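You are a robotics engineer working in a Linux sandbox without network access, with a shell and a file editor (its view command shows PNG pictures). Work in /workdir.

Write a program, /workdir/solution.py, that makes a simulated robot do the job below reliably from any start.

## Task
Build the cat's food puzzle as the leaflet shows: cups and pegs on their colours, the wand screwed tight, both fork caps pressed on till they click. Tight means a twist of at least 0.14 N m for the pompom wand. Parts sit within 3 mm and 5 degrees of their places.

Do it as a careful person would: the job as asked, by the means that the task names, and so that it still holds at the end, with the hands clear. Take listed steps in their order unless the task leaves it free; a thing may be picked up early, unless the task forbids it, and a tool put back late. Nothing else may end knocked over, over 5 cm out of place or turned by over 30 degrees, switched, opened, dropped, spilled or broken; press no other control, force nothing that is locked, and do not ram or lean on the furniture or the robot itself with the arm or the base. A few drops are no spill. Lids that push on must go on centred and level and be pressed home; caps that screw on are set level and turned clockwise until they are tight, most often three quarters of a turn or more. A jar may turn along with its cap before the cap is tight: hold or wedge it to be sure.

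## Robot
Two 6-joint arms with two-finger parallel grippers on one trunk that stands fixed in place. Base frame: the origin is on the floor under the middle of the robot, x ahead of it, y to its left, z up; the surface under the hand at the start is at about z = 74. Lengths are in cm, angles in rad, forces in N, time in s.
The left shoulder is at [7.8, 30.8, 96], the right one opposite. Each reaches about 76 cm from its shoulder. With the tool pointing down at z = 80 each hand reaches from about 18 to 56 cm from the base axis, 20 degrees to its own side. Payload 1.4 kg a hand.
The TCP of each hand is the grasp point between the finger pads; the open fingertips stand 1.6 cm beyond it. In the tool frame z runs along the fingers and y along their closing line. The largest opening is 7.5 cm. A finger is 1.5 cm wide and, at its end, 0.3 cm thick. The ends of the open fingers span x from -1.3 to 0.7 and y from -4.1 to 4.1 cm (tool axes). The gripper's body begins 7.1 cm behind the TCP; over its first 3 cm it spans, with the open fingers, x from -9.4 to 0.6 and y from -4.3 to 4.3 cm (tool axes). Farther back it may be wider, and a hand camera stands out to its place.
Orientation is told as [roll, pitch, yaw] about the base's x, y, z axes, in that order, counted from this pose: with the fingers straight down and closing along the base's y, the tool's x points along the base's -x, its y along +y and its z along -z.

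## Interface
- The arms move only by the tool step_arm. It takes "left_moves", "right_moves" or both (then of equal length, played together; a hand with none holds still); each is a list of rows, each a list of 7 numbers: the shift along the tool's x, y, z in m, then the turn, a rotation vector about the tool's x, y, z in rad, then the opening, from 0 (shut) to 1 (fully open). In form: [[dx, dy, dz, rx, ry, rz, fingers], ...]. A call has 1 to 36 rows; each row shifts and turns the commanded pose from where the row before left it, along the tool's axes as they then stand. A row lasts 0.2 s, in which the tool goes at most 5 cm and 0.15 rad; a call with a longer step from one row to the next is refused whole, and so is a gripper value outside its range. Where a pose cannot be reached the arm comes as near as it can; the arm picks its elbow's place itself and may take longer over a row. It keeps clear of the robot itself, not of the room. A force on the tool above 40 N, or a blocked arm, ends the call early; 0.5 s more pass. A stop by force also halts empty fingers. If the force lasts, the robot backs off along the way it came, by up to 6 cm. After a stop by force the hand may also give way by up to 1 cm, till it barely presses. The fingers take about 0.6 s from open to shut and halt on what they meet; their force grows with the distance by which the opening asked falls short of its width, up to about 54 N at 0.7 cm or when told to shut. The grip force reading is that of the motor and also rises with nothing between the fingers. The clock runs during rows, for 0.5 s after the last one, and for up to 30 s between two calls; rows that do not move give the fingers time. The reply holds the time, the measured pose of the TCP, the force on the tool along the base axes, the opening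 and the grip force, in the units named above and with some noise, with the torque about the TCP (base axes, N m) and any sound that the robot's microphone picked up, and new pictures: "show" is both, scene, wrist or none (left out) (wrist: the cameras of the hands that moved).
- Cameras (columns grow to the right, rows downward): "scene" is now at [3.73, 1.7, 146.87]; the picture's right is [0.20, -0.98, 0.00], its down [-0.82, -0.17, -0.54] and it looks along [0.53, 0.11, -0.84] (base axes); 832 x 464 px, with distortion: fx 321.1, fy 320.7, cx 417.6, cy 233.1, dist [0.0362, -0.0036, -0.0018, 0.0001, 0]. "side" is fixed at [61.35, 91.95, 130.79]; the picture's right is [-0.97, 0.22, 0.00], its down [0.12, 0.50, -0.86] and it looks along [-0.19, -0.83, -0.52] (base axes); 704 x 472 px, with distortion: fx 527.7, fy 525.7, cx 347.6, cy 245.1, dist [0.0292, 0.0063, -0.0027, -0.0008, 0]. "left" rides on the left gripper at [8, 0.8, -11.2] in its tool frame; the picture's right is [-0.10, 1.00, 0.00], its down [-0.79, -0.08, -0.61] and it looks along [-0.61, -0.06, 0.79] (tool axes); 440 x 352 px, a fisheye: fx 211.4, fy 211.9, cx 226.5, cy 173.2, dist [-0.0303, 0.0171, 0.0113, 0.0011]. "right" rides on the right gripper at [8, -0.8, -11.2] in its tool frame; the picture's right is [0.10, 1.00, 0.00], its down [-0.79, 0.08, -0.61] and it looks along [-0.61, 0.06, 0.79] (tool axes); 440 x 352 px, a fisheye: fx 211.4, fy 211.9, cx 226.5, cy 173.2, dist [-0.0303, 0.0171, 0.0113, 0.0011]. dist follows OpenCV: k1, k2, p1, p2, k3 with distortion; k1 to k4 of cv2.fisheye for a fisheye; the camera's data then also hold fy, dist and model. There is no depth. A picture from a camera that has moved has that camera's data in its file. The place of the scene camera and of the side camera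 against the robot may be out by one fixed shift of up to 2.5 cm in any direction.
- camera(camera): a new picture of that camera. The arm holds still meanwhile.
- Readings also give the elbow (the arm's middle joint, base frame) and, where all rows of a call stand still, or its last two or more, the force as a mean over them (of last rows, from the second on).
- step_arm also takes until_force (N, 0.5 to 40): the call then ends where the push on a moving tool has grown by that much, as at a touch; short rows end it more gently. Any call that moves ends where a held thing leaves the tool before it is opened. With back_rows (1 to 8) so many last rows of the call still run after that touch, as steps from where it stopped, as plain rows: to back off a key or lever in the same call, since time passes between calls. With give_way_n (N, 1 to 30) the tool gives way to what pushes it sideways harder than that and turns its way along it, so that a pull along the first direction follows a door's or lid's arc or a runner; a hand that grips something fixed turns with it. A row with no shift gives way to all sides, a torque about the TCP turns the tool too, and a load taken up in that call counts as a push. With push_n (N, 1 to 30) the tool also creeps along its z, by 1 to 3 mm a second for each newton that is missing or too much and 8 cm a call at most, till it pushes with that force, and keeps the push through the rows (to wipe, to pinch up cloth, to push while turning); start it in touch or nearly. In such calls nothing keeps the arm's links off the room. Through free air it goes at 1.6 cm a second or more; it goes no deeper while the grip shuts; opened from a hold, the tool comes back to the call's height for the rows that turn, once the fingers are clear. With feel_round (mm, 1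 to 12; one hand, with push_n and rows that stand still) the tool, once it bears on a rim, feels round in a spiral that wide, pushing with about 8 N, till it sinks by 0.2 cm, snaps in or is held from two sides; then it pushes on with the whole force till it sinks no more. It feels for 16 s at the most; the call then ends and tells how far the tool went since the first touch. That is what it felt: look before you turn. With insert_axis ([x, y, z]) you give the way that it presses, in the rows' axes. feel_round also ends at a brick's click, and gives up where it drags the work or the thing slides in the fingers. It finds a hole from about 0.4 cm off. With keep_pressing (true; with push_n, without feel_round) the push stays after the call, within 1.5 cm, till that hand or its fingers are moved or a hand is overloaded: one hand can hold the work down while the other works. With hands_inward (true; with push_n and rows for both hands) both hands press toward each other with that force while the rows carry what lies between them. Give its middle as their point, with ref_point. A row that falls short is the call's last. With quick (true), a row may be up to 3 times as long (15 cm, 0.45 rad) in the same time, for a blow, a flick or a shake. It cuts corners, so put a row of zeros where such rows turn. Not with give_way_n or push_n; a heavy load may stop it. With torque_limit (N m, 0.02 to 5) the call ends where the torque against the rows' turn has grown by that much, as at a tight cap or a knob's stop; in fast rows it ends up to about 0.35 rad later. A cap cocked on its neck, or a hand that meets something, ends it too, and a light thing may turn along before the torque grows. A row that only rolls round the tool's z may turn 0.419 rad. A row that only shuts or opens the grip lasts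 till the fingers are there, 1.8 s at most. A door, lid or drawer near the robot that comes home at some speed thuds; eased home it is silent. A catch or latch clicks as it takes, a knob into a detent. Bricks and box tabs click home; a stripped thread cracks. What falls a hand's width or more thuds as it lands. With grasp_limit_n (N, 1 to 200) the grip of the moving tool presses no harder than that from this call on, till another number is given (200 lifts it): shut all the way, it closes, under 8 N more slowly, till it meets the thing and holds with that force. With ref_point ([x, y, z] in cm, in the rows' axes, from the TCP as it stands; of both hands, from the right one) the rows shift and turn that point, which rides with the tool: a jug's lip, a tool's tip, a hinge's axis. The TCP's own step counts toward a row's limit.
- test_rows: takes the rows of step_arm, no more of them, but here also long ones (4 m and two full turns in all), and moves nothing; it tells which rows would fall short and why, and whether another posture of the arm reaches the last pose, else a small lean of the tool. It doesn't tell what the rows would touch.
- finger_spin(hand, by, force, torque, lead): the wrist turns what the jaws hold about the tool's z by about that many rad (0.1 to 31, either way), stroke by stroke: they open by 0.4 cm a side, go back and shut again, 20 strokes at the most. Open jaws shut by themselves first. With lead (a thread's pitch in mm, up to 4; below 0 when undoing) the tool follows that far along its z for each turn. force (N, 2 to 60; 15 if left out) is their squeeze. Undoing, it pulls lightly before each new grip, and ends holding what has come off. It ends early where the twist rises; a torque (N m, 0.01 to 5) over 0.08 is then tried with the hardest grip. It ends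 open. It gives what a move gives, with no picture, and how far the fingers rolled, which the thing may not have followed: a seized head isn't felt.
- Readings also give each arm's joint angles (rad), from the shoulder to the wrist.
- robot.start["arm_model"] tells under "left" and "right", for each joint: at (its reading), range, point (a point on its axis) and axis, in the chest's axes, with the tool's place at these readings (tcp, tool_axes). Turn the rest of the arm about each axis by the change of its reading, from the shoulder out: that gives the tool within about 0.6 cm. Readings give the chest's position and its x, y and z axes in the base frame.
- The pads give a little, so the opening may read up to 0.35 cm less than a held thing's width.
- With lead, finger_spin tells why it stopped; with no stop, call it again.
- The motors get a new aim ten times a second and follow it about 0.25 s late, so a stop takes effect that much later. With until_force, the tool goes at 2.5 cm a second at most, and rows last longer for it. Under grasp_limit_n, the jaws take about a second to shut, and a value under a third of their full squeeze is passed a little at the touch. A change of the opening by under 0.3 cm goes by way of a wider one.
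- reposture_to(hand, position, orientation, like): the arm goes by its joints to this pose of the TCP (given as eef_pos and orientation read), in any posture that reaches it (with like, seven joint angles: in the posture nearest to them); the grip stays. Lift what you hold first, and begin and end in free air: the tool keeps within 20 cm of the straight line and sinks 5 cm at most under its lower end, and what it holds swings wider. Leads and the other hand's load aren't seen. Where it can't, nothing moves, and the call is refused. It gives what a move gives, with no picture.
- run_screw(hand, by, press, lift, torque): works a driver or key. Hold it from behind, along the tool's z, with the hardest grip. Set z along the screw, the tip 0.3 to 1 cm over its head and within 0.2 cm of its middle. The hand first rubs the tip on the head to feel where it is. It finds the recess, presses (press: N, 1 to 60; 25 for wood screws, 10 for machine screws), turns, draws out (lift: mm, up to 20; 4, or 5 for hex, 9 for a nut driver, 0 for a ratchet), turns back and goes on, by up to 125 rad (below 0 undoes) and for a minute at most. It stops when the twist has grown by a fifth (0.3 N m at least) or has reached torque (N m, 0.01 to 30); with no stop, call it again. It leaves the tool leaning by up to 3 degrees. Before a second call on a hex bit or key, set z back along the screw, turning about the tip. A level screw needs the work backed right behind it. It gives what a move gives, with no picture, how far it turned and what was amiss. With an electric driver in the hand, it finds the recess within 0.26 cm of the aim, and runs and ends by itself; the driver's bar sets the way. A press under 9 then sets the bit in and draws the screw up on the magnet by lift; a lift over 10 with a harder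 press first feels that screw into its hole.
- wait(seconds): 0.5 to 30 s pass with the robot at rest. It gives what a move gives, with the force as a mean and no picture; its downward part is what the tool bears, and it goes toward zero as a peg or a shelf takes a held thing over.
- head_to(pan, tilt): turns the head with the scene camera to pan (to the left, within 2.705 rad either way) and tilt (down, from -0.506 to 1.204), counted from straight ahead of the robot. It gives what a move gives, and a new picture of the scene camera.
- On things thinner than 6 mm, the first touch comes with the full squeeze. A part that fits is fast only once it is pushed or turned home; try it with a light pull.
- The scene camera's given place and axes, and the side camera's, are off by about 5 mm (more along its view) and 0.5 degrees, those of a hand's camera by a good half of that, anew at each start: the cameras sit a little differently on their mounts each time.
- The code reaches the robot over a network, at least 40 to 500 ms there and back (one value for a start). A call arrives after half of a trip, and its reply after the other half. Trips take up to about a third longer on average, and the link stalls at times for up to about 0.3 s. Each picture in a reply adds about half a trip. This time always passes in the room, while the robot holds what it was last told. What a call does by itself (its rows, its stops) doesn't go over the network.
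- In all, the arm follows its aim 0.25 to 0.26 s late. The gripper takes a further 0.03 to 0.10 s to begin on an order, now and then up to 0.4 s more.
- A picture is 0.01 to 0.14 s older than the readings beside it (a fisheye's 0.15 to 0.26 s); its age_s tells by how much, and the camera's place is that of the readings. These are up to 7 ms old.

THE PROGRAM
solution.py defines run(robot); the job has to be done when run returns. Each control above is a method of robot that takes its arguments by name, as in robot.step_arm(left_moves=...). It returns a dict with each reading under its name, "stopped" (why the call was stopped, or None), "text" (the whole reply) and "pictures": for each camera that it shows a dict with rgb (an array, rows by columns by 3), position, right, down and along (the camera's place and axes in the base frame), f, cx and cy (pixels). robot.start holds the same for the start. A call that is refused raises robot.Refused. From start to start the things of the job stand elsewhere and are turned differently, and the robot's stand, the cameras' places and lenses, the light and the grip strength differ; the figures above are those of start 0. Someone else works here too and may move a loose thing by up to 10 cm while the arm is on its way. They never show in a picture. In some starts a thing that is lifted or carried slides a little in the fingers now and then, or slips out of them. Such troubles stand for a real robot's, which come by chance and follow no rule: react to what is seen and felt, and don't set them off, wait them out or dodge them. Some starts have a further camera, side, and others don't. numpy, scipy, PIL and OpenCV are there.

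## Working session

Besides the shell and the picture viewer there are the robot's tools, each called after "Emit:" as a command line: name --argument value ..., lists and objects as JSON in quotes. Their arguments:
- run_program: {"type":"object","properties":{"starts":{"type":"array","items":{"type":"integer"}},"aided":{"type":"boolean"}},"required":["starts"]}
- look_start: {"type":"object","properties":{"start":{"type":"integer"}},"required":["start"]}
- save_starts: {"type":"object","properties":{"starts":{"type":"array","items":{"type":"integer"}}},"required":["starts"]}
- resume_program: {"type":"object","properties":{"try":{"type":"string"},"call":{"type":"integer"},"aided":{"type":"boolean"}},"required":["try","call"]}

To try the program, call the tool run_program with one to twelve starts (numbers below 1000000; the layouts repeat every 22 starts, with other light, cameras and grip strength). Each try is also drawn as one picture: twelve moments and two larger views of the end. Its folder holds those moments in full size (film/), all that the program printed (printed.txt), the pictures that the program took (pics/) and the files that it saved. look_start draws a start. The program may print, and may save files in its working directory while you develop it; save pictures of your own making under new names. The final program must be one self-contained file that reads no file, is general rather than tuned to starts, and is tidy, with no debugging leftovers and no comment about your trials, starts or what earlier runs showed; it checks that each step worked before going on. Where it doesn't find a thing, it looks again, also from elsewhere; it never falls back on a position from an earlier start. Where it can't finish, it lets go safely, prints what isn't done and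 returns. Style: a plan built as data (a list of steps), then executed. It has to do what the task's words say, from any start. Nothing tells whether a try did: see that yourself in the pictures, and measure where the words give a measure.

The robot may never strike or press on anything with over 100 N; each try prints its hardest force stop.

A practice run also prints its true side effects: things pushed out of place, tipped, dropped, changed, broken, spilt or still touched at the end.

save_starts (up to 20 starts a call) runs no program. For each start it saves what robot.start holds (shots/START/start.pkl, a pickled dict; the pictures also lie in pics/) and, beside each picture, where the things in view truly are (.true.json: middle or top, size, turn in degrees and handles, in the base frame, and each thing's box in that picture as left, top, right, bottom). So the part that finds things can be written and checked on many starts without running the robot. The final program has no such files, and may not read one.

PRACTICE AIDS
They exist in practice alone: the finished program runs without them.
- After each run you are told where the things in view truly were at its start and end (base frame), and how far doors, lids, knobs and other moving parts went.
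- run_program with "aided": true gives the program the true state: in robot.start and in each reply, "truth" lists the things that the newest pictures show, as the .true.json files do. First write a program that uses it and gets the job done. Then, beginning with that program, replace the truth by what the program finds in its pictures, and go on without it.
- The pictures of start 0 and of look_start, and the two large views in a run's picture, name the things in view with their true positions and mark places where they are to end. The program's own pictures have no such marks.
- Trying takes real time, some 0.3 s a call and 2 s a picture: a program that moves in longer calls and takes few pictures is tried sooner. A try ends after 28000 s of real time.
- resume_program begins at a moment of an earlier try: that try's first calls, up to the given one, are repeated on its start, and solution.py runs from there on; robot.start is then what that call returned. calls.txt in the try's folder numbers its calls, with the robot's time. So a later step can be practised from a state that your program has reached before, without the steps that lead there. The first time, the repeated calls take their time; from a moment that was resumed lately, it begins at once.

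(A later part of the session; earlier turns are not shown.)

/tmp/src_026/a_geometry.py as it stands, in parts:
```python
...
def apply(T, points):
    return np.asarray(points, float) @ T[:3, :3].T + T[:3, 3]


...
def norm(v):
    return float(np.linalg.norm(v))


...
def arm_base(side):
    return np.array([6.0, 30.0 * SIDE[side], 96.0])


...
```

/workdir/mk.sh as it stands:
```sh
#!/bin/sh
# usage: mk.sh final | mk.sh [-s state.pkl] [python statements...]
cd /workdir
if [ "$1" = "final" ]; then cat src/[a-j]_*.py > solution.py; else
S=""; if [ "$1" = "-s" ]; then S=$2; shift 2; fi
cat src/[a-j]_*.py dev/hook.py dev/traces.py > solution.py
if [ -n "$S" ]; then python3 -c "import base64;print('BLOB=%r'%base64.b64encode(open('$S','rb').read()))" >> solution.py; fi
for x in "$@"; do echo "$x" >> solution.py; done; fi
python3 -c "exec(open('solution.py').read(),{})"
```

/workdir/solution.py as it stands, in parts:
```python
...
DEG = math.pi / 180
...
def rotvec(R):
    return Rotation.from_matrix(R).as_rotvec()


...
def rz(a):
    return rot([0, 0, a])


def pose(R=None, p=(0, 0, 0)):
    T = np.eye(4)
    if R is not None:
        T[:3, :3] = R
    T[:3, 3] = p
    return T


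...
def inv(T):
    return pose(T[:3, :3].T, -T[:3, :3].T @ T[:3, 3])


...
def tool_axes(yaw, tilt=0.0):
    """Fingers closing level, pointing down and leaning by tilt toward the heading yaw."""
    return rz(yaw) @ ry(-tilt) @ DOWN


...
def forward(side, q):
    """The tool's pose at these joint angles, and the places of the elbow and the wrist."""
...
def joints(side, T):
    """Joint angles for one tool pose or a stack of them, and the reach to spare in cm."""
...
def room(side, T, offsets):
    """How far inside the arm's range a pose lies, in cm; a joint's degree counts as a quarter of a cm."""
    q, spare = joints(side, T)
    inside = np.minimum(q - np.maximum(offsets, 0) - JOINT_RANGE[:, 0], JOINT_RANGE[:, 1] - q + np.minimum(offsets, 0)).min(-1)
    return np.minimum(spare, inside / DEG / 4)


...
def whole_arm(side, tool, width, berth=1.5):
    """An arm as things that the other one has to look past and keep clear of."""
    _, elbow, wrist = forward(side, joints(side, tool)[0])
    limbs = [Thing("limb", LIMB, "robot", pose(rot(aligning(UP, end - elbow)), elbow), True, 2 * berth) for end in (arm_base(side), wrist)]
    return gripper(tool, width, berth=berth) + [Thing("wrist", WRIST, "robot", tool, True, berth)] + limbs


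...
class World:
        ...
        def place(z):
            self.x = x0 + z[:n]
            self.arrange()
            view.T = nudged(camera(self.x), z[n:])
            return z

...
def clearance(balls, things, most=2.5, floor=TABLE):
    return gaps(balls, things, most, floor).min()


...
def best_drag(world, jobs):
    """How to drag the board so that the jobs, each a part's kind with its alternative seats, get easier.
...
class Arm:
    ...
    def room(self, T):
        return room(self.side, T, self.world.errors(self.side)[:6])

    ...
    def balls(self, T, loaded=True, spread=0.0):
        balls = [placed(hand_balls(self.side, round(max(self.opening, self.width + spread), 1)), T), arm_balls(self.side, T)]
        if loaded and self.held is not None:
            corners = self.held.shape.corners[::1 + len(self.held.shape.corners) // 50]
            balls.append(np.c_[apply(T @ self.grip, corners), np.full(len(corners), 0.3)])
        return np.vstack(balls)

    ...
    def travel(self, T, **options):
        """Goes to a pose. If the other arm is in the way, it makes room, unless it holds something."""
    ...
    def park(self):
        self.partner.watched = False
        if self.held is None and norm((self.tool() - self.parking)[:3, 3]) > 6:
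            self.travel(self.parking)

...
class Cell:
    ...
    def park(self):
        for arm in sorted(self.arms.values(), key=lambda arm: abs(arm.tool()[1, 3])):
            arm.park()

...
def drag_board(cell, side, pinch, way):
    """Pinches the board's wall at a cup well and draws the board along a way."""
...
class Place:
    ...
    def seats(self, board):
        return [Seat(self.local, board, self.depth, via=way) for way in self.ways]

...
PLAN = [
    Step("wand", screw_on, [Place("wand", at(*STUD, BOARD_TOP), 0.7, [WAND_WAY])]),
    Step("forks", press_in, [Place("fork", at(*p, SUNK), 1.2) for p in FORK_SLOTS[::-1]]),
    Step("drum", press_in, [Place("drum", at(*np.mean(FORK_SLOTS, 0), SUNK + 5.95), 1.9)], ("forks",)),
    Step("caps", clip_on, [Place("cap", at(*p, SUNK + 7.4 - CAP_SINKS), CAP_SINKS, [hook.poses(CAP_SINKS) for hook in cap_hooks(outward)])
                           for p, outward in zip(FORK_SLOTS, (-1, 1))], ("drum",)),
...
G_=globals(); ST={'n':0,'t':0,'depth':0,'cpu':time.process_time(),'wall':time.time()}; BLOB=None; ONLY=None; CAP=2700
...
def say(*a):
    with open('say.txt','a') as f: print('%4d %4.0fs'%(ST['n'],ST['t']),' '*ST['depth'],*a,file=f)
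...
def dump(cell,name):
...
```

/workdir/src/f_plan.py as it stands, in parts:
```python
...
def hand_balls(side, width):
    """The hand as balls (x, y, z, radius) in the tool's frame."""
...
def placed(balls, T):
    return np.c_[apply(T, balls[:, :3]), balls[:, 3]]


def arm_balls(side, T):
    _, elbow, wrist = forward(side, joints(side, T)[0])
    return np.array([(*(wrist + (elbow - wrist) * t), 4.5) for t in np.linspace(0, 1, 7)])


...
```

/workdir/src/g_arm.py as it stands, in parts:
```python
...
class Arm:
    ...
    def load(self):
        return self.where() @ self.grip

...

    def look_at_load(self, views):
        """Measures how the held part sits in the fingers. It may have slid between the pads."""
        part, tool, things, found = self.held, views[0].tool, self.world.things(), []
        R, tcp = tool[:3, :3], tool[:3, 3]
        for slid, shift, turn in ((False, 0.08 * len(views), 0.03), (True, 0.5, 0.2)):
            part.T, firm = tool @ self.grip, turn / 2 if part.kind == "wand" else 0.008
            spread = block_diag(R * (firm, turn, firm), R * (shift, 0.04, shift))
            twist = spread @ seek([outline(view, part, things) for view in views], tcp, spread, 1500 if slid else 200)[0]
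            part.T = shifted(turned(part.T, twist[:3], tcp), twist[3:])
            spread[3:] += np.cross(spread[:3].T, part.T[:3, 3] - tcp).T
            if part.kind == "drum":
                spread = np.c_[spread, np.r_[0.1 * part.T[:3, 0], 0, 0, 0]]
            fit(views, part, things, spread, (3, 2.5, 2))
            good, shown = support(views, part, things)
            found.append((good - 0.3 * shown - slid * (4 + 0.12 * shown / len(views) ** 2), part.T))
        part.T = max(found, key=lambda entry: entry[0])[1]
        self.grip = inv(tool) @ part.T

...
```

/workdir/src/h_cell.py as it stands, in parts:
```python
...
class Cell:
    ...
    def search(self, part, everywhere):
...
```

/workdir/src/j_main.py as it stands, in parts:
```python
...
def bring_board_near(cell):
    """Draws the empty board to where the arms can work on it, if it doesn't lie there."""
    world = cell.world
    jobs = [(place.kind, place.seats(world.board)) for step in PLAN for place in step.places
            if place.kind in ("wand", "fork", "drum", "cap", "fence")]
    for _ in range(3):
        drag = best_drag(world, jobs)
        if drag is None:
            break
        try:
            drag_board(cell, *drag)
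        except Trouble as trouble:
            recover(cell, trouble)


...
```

```bash
cd /workdir && for f in runs/02[568]_start*/say.txt; do grep -E '= (best_drag|drag_board)' $f | grep -v stay | sed -E 's/ +/ /g; s/= best_drag//; s/= drag_board//; s/\[-?0.0 -?0.0 /[/g; s/ [0-9]+s//' | tr '\n' ' ' | cut -c1-230 | sed "s|^|$(echo $f | cut -c6-16) |"; done; sed -n '/^def drag_board/,$p' /tmp/src_026/i_skills.py | head -5 >/dev/null; ls /tmp/src_* -d
```

```text
025_start0/  21  left [5.7]d [-45.2 10.4 0.0]mm  36  miss [-0.9]d [24.9 -14.3 0.0]mm 
025_start1/  23  left [6.7]d [-43.5 11.6 0.0]mm  39  miss [-0.4]d [14.5 -11.1 0.0]mm 
025_start12  21  left [11.9]d [-31.2 -4.6 0.0]mm  37  miss [-4.2]d [11.5 -4.5 0.0]mm  37  left [3.7]d [-26.6 6.6 0.0]mm  54  miss [-0.9]d [12.6 -7.5 0.0]mm 
025_start5/  23  left [11.1]d [-34.1 -4.8 0.0]mm 
025_start9/  25  left [9.4]d [-62.1 -21.9 0.0]mm  41  miss [1.2]d [13.6 8.6 0.0]mm 
026_start11  21  left [18.5]d [-28.0 -3.8 0.0]mm  47  miss [-6.5]d [2.3 -9.0 0.0]mm  47  left [1.8]d [-22.5 18.6 0.0]mm  68  miss [-2.0]d [22.6 -19.0 0.0]mm  68  left [1.8]d [-22.5 18.6 0.0]mm  89  miss [-1.8]d [22.1 -18.9 0.0]mm 
026_start16  24  right [-21.3]d [-67.1 -26.5 0.0]mm  45  miss [21.3]d [66.8 25.5 0.0]mm  45  right [-21.3]d [-67.1 -26.5 0.0]mm  67  miss [19.9]d [63.9 27.2 0.0]mm  67  right [-20.9]d [-68.2 -26.7 0.0]mm  91  miss [20.7]d [67.8 27.2 0.0]mm 
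026_start20  26  left [11.3]d [-33.5 -4.7 0.0]mm  48  miss [-6.6]d [21.0 -2.3 0.0]mm  48  left [-1.0]d [-49.9 -1.7 0.0]mm  71  miss [1.0]d [50.1 1.4 0.0]mm  71  left [-1.0]d [-49.9 -1.7 0.0]mm  92  miss [1.0]d [49.9 1.4 0.0]mm 
026_start21  23  left [6.0]d [-44.8 10.7 0.0]mm  43  miss [-6.1]d [45.4 -11.9 0.0]mm  43  left [6.0]d [-44.8 10.8 0.0]mm  69  miss [-5.8]d [44.1 -11.1 0.0]mm  69  left [6.0]d [-44.8 10.7 0.0]mm  91  miss [-6.0]d [44.9 -10.9 0.0]mm 
026_start26  25  right [-16.1]d [-50.0 -19.9 0.0]mm  44  miss [15.9]d [49.8 19.7 0.0]mm  44  right [-16.0]d [-50.1 -19.9 0.0]mm  62  miss [16.0]d [49.8 19.9 0.0]mm  62  right [-16.0]d [-50.1 -19.9 0.0]mm  80  miss [16.0]d [50.2 19.7 0.0]mm 
026_start29  21  left [31.1]d [-57.7 -2.6 0.0]mm  51  miss [-8.3]d [10.9 -15.8 0.0]mm 
028_start1/  17  left [6.0]d [-52.8 48.3 0.0]mm  37  miss [-6.2]d [52.3 -49.7 0.0]mm  37  left [6.1]d [-52.7 48.4 0.0]mm  57  miss [-6.1]d [52.6 -48.5 0.0]mm  57  left [6.1]d [-52.7 48.4 0.0]mm  77  miss [-6.0]d [52.2 -48.5 0.0]mm 
028_start21  19  left [6.0]d [-44.8 10.7 0.0]mm  40  miss [-5.9]d [44.3 -11.3 0.0]mm  40  left [6.0]d [-44.8 10.7 0.0]mm  61  miss [-6.1]d [43.8 -12.6 0.0]mm  61  left [6.0]d [-44.8 10.7 0.0]mm  82  miss [-6.0]d [44.7 -11.5 0.0]mm 
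/tmp/src_025
/tmp/src_026
```

View /workdir/runs/028_start21/o/0019_head.jpg

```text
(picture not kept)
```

```bash
cd /workdir && cat > /tmp/x.py <<'EOF'
def _x(cell):
    import re
    global VERBOSE
    VERBOSE=True
    w=cell.world
    jobs=[(place.kind, place.seats(w.board)) for step in PLAN for place in step.places if place.kind in ("wand", "fork", "drum", "cap", "fence")]
    drag_board(cell,*best_drag(w,jobs)); VERBOSE=False
    cell.park(); L,R=cell.arms['left'],cell.arms['right']; rng=np.random.default_rng(1); data=[]
    for RT in (pose(tool_axes(40*DEG,35*DEG),(48,0,92)),pose(tool_axes(10*DEG,10*DEG),(38,5,92)),pose(tool_axes(70*DEG,60*DEG),(45,10,94))):
        R.travel(RT); 
        for k in range(45):
            for _ in range(200):
                T=pose(tool_axes(rng.uniform(-110,20)*DEG,rng.uniform(0,75)*DEG)@rz(rng.uniform(-.5,.5)),R.told[:3,3]+rng.normal(size=3)*(9,6,5)+(-6,0,3))
                if L.room(T)>2 and clearance(L.balls(T),whole_arm('right',R.told,R.width,0),9,0)<-1: break
            q0,q1=joints('left',L.aim)[0],joints('left',T)[0]
            ps_=[forward('left',q0+(q1-q0)*t)[0] for t in np.r_[0,np.linspace(0.1,0.55,5),np.linspace(0.565,1,30)]]; ps_[0]=L.aim
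            steps=[inv(a)@b for a,b in zip(ps_,ps_[1:])]
            try: r=cell.robot.r.test_rows(left_moves=[[*(s[:3,3]/100).tolist(),*rotvec(s[:3,:3]).tolist(),0.15] for s in steps])
            except Exception as e: say('ref',e); continue
            data.append((R.told,R.width,ps_,r['text']))
            if len(data)<3: say(r['text'][:600])
        pickle.dump(data,open('probe.pkl','wb'))
    raise SystemError('done')
G_['bring_board_near']=_x
EOF
./mk.sh -s runs/028_start1/st/0017.pkl 'CAP=500' && cat /tmp/x.py >> solution.py
```

```text
(no output)
```

Emit:
resume_program --try "runs/028_start1" --call 17

```text
start 1: the program ran to its end; ended at 168 s after 161 calls; force stops 0; side effects: none; picture: runs/029_start1/film.png
truly, at the start (base frame, cm): puzzle board middle [55.0, 1.3, 75.6], turned -88.0 degrees; treat cup middle [47.7, 56.0, 75.5], turned -102.0 degrees; cup lid middle [32.6, 8.6, 75.5], turned -160.0 degrees; treat cup middle [53.0, 36.3, 75.5], turned -86.0 degrees; cup lid middle [56.0, 27.9, 75.5], turned -158.0 degrees; treat cup middle [29.1, 22.0, 75.5], turned -94.0 degrees; cup lid middle [36.5, 48.4, 75.5], turned 107.0 degrees; wavy fence middle [52.5, -21.3, 76.6], turned -108.0 degrees; wavy fence middle [51.2, -25.1, 76.6], turned -108.0 degrees; wavy fence middle [50.0, -28.9, 76.6], turned -108.0 degrees; tall peg middle [64.1, -27.5, 77.9], turned -108.0 degrees; tall peg middle [60.5, -23.9, 77.9], turned -108.0 degrees; tall peg middle [57.7, -32.7, 77.9], turned -108.0 degrees; short peg middle [36.4, -31.8, 76.2], turned -116.0 degrees; short peg middle [31.1, -11.6, 76.2], turned 171.0 degrees; drum fork middle [48.5, -33.7, 78.1], turned -108.0 degrees
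truly, at the end (base frame, cm): puzzle board middle [55.0, 1.3, 75.6], turned -88.0 degrees; treat cup middle [47.7, 56.0, 75.5], turned -102.0 degrees; cup lid middle [32.6, 8.6, 75.5], turned -160.0 degrees; treat cup middle [53.0, 36.3, 75.5], turned -86.0 degrees; cup lid middle [56.0, 27.9, 75.5], turned -158.0 degrees; treat cup middle [29.1, 22.0, 75.5], turned -94.0 degrees; cup lid middle [36.5, 48.4, 75.5], turned 107.0 degrees; wavy fence middle [52.5, -21.3, 76.6], turned -108.0 degrees; wavy fence middle [51.2, -25.1, 76.6], turned -108.0 degrees; wavy fence middle [50.0, -28.9, 76.6], turned -108.0 degrees; tall peg middle [64.1, -27.5, 77.9], turned -108.0 degrees; tall peg middle [60.5, -23.9, 77.9], turned -108.0 degrees; tall peg middle [57.7, -32.7, 77.9], turned -108.0 degrees; short peg middle [36.4, -31.8, 76.2], turned -116.0 degrees; short peg middle [31.1, -11.6, 76.2], turned 171.0 degrees; drum fork middle [48.5, -33.7, 78.1], turned -108.0 degrees
Traceback (most recent call last):
  File "solution.py", line 2397, in run
    try: _run(robot)
         ~~~~^^^^^^^
  File "solution.py", line 2248, in run
    bring_board_near(cell)
    ~~~~~~~~~~~~~~~~^^^^^^
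  File "solution.py", line 2424, in _x
    raise SystemError('done')
SystemError: done
```

```bash
cd /workdir; ls -d runs/029*; W=700 ./lg 29 1 22 60 | head -28
```

```text
runs/029_start1
 22 mv lag [-0.13 0.81 -1.21] F [-1.2 -0.1 0.8] Tq [-0.01 -0.04 0.03] w 3.6 0.1 
 22 = reach_down miss [-0.1 0.0 -0.0]d [0.4 -0.3 -0.2]mm
 23 mv lag [0.28 -1.19 -2.16] F [0.1 -1.0 2.4] Tq [0.0 -0.1 -0.1] w 1.73 59.2 
 24 mv lag [-32.12 17.76 -2.15] F [5.8 -4.6 4.2] Tq [0.11 0.23 -0.04] w 1.75 59.5 
 25 mv lag [-38.68 21.77 -2.15] F [8.6 -6.5 7.5] Tq [0.12 0.43 -0.07] w 1.75 59.0 
 26 mv lag [-42.67 24.3 -1.75] F [9.2 -4.5 7.0] Tq [-0.05 0.15 -0.18] w 1.76 59.1 
 27 mv lag [-47.98 27.02 -1.88] F [10.8 -6.6 8.9] Tq [0.07 0.41 -0.08] w 1.76 59.5 
 28 mv lag [-53.49 29.62 -2.06] F [13.0 -8.6 10.8] Tq [0.05 0.44 -0.07] w 1.78 58.5 
 29 mv lag [-58.86 32.38 -1.89] F [12.6 -8.9 13.3] Tq [-0.1 0.33 -0.11] w 1.78 59.1 
 30 mv lag [-63.81 34.71 -1.91] F [12.5 -10.1 17.9] Tq [0.04 0.32 -0.06] w 1.78 58.7 
 31 mv lag [-69.05 37.56 -1.91] F [11.4 -7.9 18.6] Tq [-0.18 0.02 0.02] w 1.79 59.0 
 32 mv lag [-73.77 40.19 -1.51] F [14.8 -10.2 20.0] Tq [-0.24 0.34 0.0] w 1.79 58.8 
 33 mv lag [-78.37 42.47 0.56] F [12.1 -8.6 19.1] Tq [-0.23 -0.01 -0.01] w 1.8 59.0 
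 34 mv lag [-83.62 44.78 1.1 ] F [17.5 -11.8 21.7] Tq [-0.04 0.3 -0.07] w 1.8 58.7 
 35 mv lag [-20.46 12.28 -6.88] F [4.4 -4.2 12.8] Tq [0.02 0.45 0.06] w 1.83 58.7 
 36 mv lag [-14.78 11.12 -2.02] F [3.8 -2.9 1.8] Tq [0.03 -0.02 -0.09] w 3.63 1.2 
 37 mv lag [0.76 1.2 -0.06] F [0.1 -0.6 -1.0] Tq [0.0 -0.04 -0.01] w 3.63 0.1 
 38 mv lag [-0.48 -1.09 -1.18] F [-0.1 -0.6 0.1] Tq [-0.01 0.03 -0.02] w 1.0 0.0 
 38 = look l good 628 bias [0.1 -0.1 0.0]d [0.3 0.5 0.0]mm
 38 = drag_board miss [0.0 0.0 -6.2]d [52.1 -50.0 0.0]mm
 41 left hand would fall short: row 29 30 31 32 33 34 35 (row 29: the arm would meet the other arm; short by 1.2 cm and 0.017 rad; no clear posture reaches the last pose from here)
 41 every row is in reach
 43 Traceback (most recent call last):
 43 END cpu 17 wall 150
```

```bash
cd /workdir && cat > /tmp/p.py <<'EOF'
exec(open('/workdir/dev/lib.py').read())
import re
D=pickle.load(open('runs/029_start1/probe.pkl','rb')); print(len(D))
def frames(side,T):
    q=joints(side,T)[0]; _,e,w=forward(side,q)
    return dict(sh=arm_base(side),el=e,wr=w,hd=apply(T,(-4.4,0,-16.6)),pm=apply(T,(-4.4,0,-7)),tcp=T[:3,3],cam=apply(T,(8.8,0,-12.2)))
def seg(a,b,c,d):
    t=np.linspace(0,1,25)[:,None]; return np.linalg.norm((a+(b-a)*t)[:,None]-(c+(d-c)*t)[None],axis=2).min()
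S=[('sh','el'),('el','wr'),('wr','hd'),('hd','pm'),('pm','tcp'),('cam','cam')]
rows=[]
for RT,w,P,txt in D:
    m=re.search(r'row (\d+): the arm would meet the other',txt); k=int(m.group(1)) if m else None
    if m is None and 'every' not in txt: print(txt[:150]); continue
    FR=frames('right',RT)
    def ds(T):
        FL=frames('left',T); return np.array([[seg(FL[a],FL[b],FR[c],FR[d]) for c,d in S] for a,b in S])
    ok=np.min([ds(T) for T in (P[6:k] if k else P[6:])[::-1][:8]] or [ds(P[k-1])],0)
    rows.append((k,ok,ds(P[k]) if k else None,RT,w,P))
print('least distance among passed poses'); M=np.min([r[1] for r in rows],0); print([a+'-'+b for a,b in S]); print(M)
for k,ok,bad,RT,w,P in rows:
    if k:
        Ms=np.minimum(M,M.T); i,j=np.unravel_index((bad-Ms).argmin(),bad.shape)
        hand=placed(hand_balls('left',1.1),P[k]); body=whole_arm('right',RT,w,0)
        print(k,S[i],S[j],'%.1f'%bad[i,j],'gap hand %.1f arm %.1f'%(clearance(hand,body,15,0),clearance(arm_balls('left',P[k]),body,15,0)))
EOF
python3 /tmp/p.py | cut -c1-120 | head -90
```

```text
135
least distance among passed poses
['sh-el', 'el-wr', 'wr-hd', 'hd-pm', 'pm-tcp', 'cam-cam']
[[38.8  24.47 24.45 25.3  30.14 25.76]
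 [30.42 13.48 13.35 11.94 11.94 16.25]
 [26.85 11.16 10.78  7.99  7.9  12.38]
 [23.21 10.86  7.97  1.31  1.23  4.44]
 [23.21 11.3   7.73  1.09  0.12  4.44]
 [23.68  9.3   8.07  7.12  6.67  9.59]]
29 ('wr', 'hd') ('wr', 'hd') 11.6 gap hand -1.6 arm 1.3
25 ('wr', 'hd') ('wr', 'hd') 13.1 gap hand 0.7 arm 6.6
25 ('wr', 'hd') ('wr', 'hd') 12.1 gap hand -2.8 arm 2.7
30 ('hd', 'pm') ('wr', 'hd') 9.6 gap hand -3.0 arm 2.8
31 ('wr', 'hd') ('hd', 'pm') 10.7 gap hand -2.4 arm 0.1
19 ('wr', 'hd') ('wr', 'hd') 11.8 gap hand -2.2 arm 1.7
34 ('sh', 'el') ('sh', 'el') 44.0 gap hand -2.0 arm 2.3
26 ('wr', 'hd') ('wr', 'hd') 13.3 gap hand -2.3 arm 1.2
30 ('pm', 'tcp') ('pm', 'tcp') 1.9 gap hand -4.1 arm 4.6
27 ('hd', 'pm') ('wr', 'hd') 8.7 gap hand -1.7 arm 2.0
29 ('wr', 'hd') ('wr', 'hd') 11.1 gap hand -3.4 arm -0.4
27 ('pm', 'tcp') ('el', 'wr') 10.4 gap hand -1.7 arm 4.8
29 ('wr', 'hd') ('wr', 'hd') 13.1 gap hand -1.6 arm 5.2
33 ('hd', 'pm') ('wr', 'hd') 8.9 gap hand -1.7 arm 7.9
27 ('wr', 'hd') ('el', 'wr') 12.4 gap hand -1.5 arm 5.1
35 ('pm', 'tcp') ('wr', 'hd') 7.7 gap hand -1.9 arm 5.4
35 ('wr', 'hd') ('wr', 'hd') 12.4 gap hand -1.8 arm 5.4
25 ('wr', 'hd') ('wr', 'hd') 12.1 gap hand -1.7 arm 4.3
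27 ('wr', 'hd') ('wr', 'hd') 10.9 gap hand -3.1 arm -1.0
27 ('wr', 'hd') ('wr', 'hd') 11.7 gap hand -3.5 arm -1.3
28 ('wr', 'hd') ('wr', 'hd') 11.5 gap hand -4.3 arm -1.3
27 ('wr', 'hd') ('wr', 'hd') 12.5 gap hand -0.4 arm 4.3
22 ('wr', 'hd') ('wr', 'hd') 11.8 gap hand -1.2 arm 3.9
31 ('wr', 'hd') ('wr', 'hd') 11.9 gap hand -2.2 arm 0.1
25 ('wr', 'hd') ('wr', 'hd') 13.8 gap hand -1.4 arm 3.0
14 ('el', 'wr') ('el', 'wr') 16.0 gap hand -0.0 arm 3.0
32 ('hd', 'pm') ('wr', 'hd') 10.0 gap hand -1.7 arm 3.5
31 ('hd', 'pm') ('wr', 'hd') 10.4 gap hand -1.7 arm 6.2
31 ('hd', 'pm') ('wr', 'hd') 7.4 gap hand -2.4 arm 8.1
30 ('wr', 'hd') ('wr', 'hd') 12.1 gap hand -1.8 arm 6.0
20 ('wr', 'hd') ('wr', 'hd') 12.5 gap hand -1.7 arm 5.4
24 ('wr', 'hd') ('wr', 'hd') 11.1 gap hand -2.7 arm -1.9
32 ('hd', 'pm') ('wr', 'hd') 8.8 gap hand -1.9 arm 5.8
33 ('wr', 'hd') ('wr', 'hd') 11.2 gap hand -3.8 arm -2.0
18 ('wr', 'hd') ('wr', 'hd') 13.3 gap hand 0.4 arm 4.5
17 ('cam', 'cam') ('cam', 'cam') 9.3 gap hand 1.1 arm 3.3
23 ('el', 'wr') ('el', 'wr') 15.8 gap hand 0.1 arm 4.3
14 ('el', 'wr') ('el', 'wr') 17.8 gap hand -0.2 arm 4.2
17 ('wr', 'hd') ('hd', 'pm') 10.1 gap hand -2.2 arm 2.0
17 ('wr', 'hd') ('wr', 'hd') 11.6 gap hand 0.5 arm 5.2
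11 ('wr', 'hd') ('wr', 'hd') 13.8 gap hand -1.7 arm 6.3
14 ('el', 'wr') ('el', 'wr') 13.3 gap hand -1.4 arm 2.7
17 ('el', 'wr') ('el', 'wr') 13.6 gap hand -1.5 arm 2.4
14 ('el', 'wr') ('el', 'wr') 13.7 gap hand 1.4 arm 3.0
16 ('el', 'wr') ('el', 'wr') 13.0 gap hand -0.2 arm 2.2
12 ('sh', 'el') ('sh', 'el') 38.8 gap hand 0.4 arm 0.7
26 ('el', 'wr') ('el', 'wr') 14.4 gap hand -1.3 arm 3.9
12 ('el', 'wr') ('wr', 'hd') 13.2 gap hand 1.4 arm 3.7
13 ('el', 'wr') ('el', 'wr') 15.3 gap hand -1.2 arm 3.9
23 ('el', 'wr') ('el', 'wr') 13.1 gap hand -0.4 arm 2.5
25 ('el', 'wr') ('el', 'wr') 14.4 gap hand 2.2 arm 2.6
26 ('sh', 'el') ('sh', 'el') 43.3 gap hand 2.9 arm 7.7
20 ('el', 'wr') ('el', 'wr') 14.6 gap hand -0.1 arm 3.7
8 ('el', 'wr') ('el', 'wr') 14.2 gap hand 3.2 arm 2.9
26 ('el', 'wr') ('el', 'wr') 14.5 gap hand -1.6 arm 2.6
19 ('el', 'wr') ('el', 'wr') 13.4 gap hand 0.1 arm 2.5
15 ('el', 'wr') ('el', 'wr') 15.0 gap hand -0.5 arm 3.9
27 ('el', 'wr') ('el', 'wr') 13.6 gap hand -0.0 arm 2.4
10 ('el', 'wr') ('el', 'wr') 13.4 gap hand -1.3 arm 2.6
19 ('sh', 'el') ('sh', 'el') 40.2 gap hand -1.1 arm 3.2
16 ('el', 'wr') ('el', 'wr') 14.3 gap hand 1.4 arm 2.6
21 ('el', 'wr') ('el', 'wr') 12.7 gap hand -1.2 arm 2.6
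14 ('sh', 'el') ('sh', 'el') 43.0 gap hand 1.4 arm 5.9
23 ('sh', 'el') ('sh', 'el') 40.0 gap hand 0.7 arm 2.8
21 ('el', 'wr') ('el', 'wr') 13.1 gap hand -1.6 arm 1.5
22 ('cam', 'cam') ('sh', 'el') 23.0 gap hand 0.5 arm 5.6
21 ('el', 'wr') ('el', 'wr') 14.2 gap hand -0.0 arm 2.7
17 ('el', 'wr') ('el', 'wr') 16.9 gap hand 1.4 arm 4.6
31 ('el', 'wr') ('el', 'wr') 14.9 gap hand -1.7 arm 2.7
24 ('sh', 'el') ('sh', 'el') 38.8 gap hand -1.0 arm 1.7
16 ('el', 'wr') ('el', 'wr') 14.7 gap hand 0.1 arm 2.4
24 ('el', 'wr') ('el', 'wr') 14.6 gap hand -1.3 arm 3.2
13 ('el', 'wr') ('el', 'wr') 14.2 gap hand -1.5 arm 2.8
23 ('cam', 'cam') ('cam', 'cam') 9.0 gap hand 0.8 arm 4.3
11 ('el', 'wr') ('el', 'wr') 14.3 gap hand 1.9 arm 3.3
20 ('el', 'wr') ('el', 'wr') 14.8 gap hand -0.3 arm 3.2
33 ('hd', 'pm') ('hd', 'pm') 0.9 gap hand -3.7 arm 1.0
28 ('wr', 'hd') ('hd', 'pm') 8.4 gap hand -2.3 arm 0.2
35 ('wr', 'hd') ('hd', 'pm') 11.6 gap hand -1.7 arm 0.4
35 ('hd', 'pm') ('wr', 'hd') 9.2 gap hand -2.5 arm 3.7
34 ('cam', 'cam') ('wr', 'hd') 7.9 gap hand -2.1 arm 4.4
```

```bash
cd /workdir && W=125 ./lg 28 17 262 500 '= look [lr]|mv |picked|reach_down|^ *[0-9]+ pick|let_go|dn |bear|sink_straight *$|= spot' | sed -E 's/= //; s/look_at_load/lal/; s/moved //; s/\(.*cpu.*//' | head -90
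```

```text
 262 still_there True 0.66 off [0.3 0.8 -0.8]d [0.3 0.3 -0.8]mm
 262 carry_out =======pegs
 262 next_carry green short peg at 
 262 pick short peg
 271 press_in tilt 0 view 0.44 -0.43 room 5.5 gap 0.6
 273 ~ step_arm left hand out of reach approached as far as the arm can: row 23 (row 23: the arm would meet the other arm; sh
 275 ask_to_watch far 30 along 0.48 cpu 1.2
 276 lal 12/16 14/15 [1.9 1.7 0.1]d [-0.7 0.8 0.2]mm
 279 lal 10/15 8/11 [0.2 0.1 0.3]d [0.8 -0.7 1.7]mm
 284 hover miss [0.2 0.0 -0.1]d [0.2 -0.1 -0.0]mm
 288 sink_straight True [0.1 -0.0 0.2]d [0.1 -0.1 8.0]mm
 292 lal 9/11 1/4 [-0.7 -1.0 0.3]d [0.0 -0.0 -1.0]mm
 292 off_seat [1.1 1.5 0.6]d [-0.2 0.2 1.3]mm
 296 still_there True 0.75 off [-0.4 -0.6 0.3]d [-0.3 0.3 -1.7]mm
 296 next_carry orange tall peg at 
 296 pick tall peg
 303 press_in tilt 10 view -0.72 -0.19 room 7.1 gap 1.5
 305 ask_to_watch far 27 along 0.68 cpu 0.9
 306 lal 30/33 27/30 [0.2 -0.1 0.1]d [-0.8 -0.3 0.6]mm
 309 lal 30/36 26/29 [-0.3 1.0 0.0]d [-0.3 -0.1 -0.3]mm
 311 hover miss [-0.1 -0.4 -0.1]d [0.5 0.1 0.1]mm
 316 lal 29/36 24/28 [0.3 -0.1 0.0]d [0.1 0.2 -0.2]mm
 316 off_seat [-0.2 0.4 0.2]d [-2.2 0.4 12.7]mm
 316 sink_straight False [-0.2 0.4 0.2]d [-2.2 0.4 12.7]mm
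 319 ask_to_watch far 27 along 0.67 cpu 0.7
 321 lal 33/35 30/31 [0.3 -0.6 0.4]d [0.2 -0.0 0.4]mm
 324 lal 31/37 23/26 [-0.4 0.8 0.0]d [-0.5 -0.2 -0.0]mm
 327 hover miss [0.1 -0.2 0.0]d [0.4 0.2 0.3]mm
 331 sink_straight True [-0.0 -0.3 0.1]d [0.5 0.6 7.5]mm
 336 lal 26/30 18/21 [-0.1 -0.2 0.0]d [0.3 0.1 -0.0]mm
 336 off_seat [-0.1 0.3 0.1]d [0.7 0.4 0.1]mm
 340 still_there True 0.90 off [0.0 0.2 0.0]d [-0.6 -0.5 0.0]mm
 340 next_carry orange tall peg at 
 340 pick tall peg
 347 press_in tilt 10 view -0.73 -0.06 room 10.2 gap 1.4
 349 ask_to_watch far 26 along 0.76 cpu 0.8
 350 lal 26/31 31/34 [0.0 -0.3 0.1]d [0.4 -0.1 -0.2]mm
 353 lal 20/26 26/32 [0.3 -0.2 -0.2]d [-0.1 0.3 -1.1]mm
 355 hover miss [0.0 0.1 0.1]d [0.2 0.5 -1.0]mm
 358 sink_straight True [-0.1 -0.0 -0.2]d [0.7 -0.4 7.6]mm
 363 lal 20/23 21/23 [-0.1 0.8 0.2]d [-0.2 -0.1 0.8]mm
 363 off_seat [0.2 -0.5 -0.1]d [0.6 0.4 -0.4]mm
 367 still_there True 0.78 off [-0.2 -0.6 -0.4]d [-0.2 -0.4 -0.2]mm
 367 next_carry orange tall peg at 
 367 pick tall peg
 378 press_in tilt 10 view -0.20 -0.71 room 12.6 gap 1.8
 382 ask_to_watch far 30 along 0.82 cpu 6.5
 383 lal 30/35 28/30 [-0.1 0.3 -0.1]d [-0.0 1.0 -0.8]mm
 386 lal 25/34 20/25 [0.7 -0.0 -0.1]d [0.1 0.9 -0.2]mm
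 387 hover miss [0.3 -0.1 0.1]d [0.1 0.3 0.3]mm
 391 sink_straight True [-0.1 -0.2 0.0]d [0.8 -0.2 5.5]mm
 395 lal 25/27 14/19 [-2.4 0.6 0.0]d [0.0 -0.4 -1.9]mm
 395 off_seat [2.2 -1.1 0.0]d [0.7 1.4 -1.8]mm
 399 still_there True 0.86 off [0.1 -0.2 -0.5]d [-0.4 -0.5 -0.5]mm
 399 next_carry none
 399 recover !!!! Trouble: no way to get at a part for the pegs
 403 find_missing 
 403 next_carry none
 403 recover !!!! Trouble: no way to get at a part for the pegs
 404 find_missing 
 404 next_carry none
 404 recover !!!! Trouble: no way to get at a part for the pegs
 405 find_missing 
 405 carry_out =======fences
 405 next_carry teal fence at 
 405 pick fence
 416 press_in tilt 44 view 0.06 0.99 room 9.9 gap 0.5
 420 ask_to_watch far 28 along 0.86 cpu 1.4
 421 lal 29/44 60/69 [0.1 -0.1 -0.1]d [-0.1 -0.8 -0.5]mm
 424 lal 38/42 60/66 [-0.1 -0.0 0.1]d [0.1 0.3 0.1]mm
 426 hover miss [0.1 -0.1 -0.0]d [0.1 -0.4 0.5]mm
 430 sink_straight True [0.1 -0.1 0.1]d [0.1 0.5 6.3]mm
 435 lal 9/9 24/26 [0.5 0.2 0.2]d [0.2 1.0 0.7]mm
 435 off_seat [0.4 -0.4 0.4]d [-0.5 0.4 -0.7]mm
 439 still_there True 0.80 off [-0.4 0.4 0.1]d [0.0 -0.7 -0.2]mm
 439 next_carry teal fence at 
 439 pick fence
 445 press_in tilt 20 view 0.06 -0.84 room 5.1 gap 0.5
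 448 ask_to_watch far 25 along 0.44 cpu 1.4
 449 lal 37/44 44/53 [0.9 0.2 0.1]d [-0.4 2.9 -1.1]mm
 452 lal 19/47 36/47 [0.1 0.4 0.4]d [-0.4 -1.3 0.3]mm
 457 hover miss [0.1 -0.1 -0.0]d [0.8 0.5 2.0]mm
 461 sink_straight True [0.0 -0.1 0.2]d [0.3 -0.1 7.6]mm
 466 lal 14/20 13/20 [-2.0 -0.3 0.6]d [-0.3 -0.1 2.2]mm
 466 off_seat [1.4 -0.0 0.8]d [0.8 -1.5 1.2]mm
 470 still_there True 0.66 off [-1.1 -0.1 -0.2]d [0.0 0.4 0.2]mm
 470 next_carry teal fence at 
 470 pick fence
 476 press_in tilt 20 view 0.06 -0.84 room 7.1 gap 0.4
 479 ask_to_watch far 31 along 0.63 cpu 2.9
```

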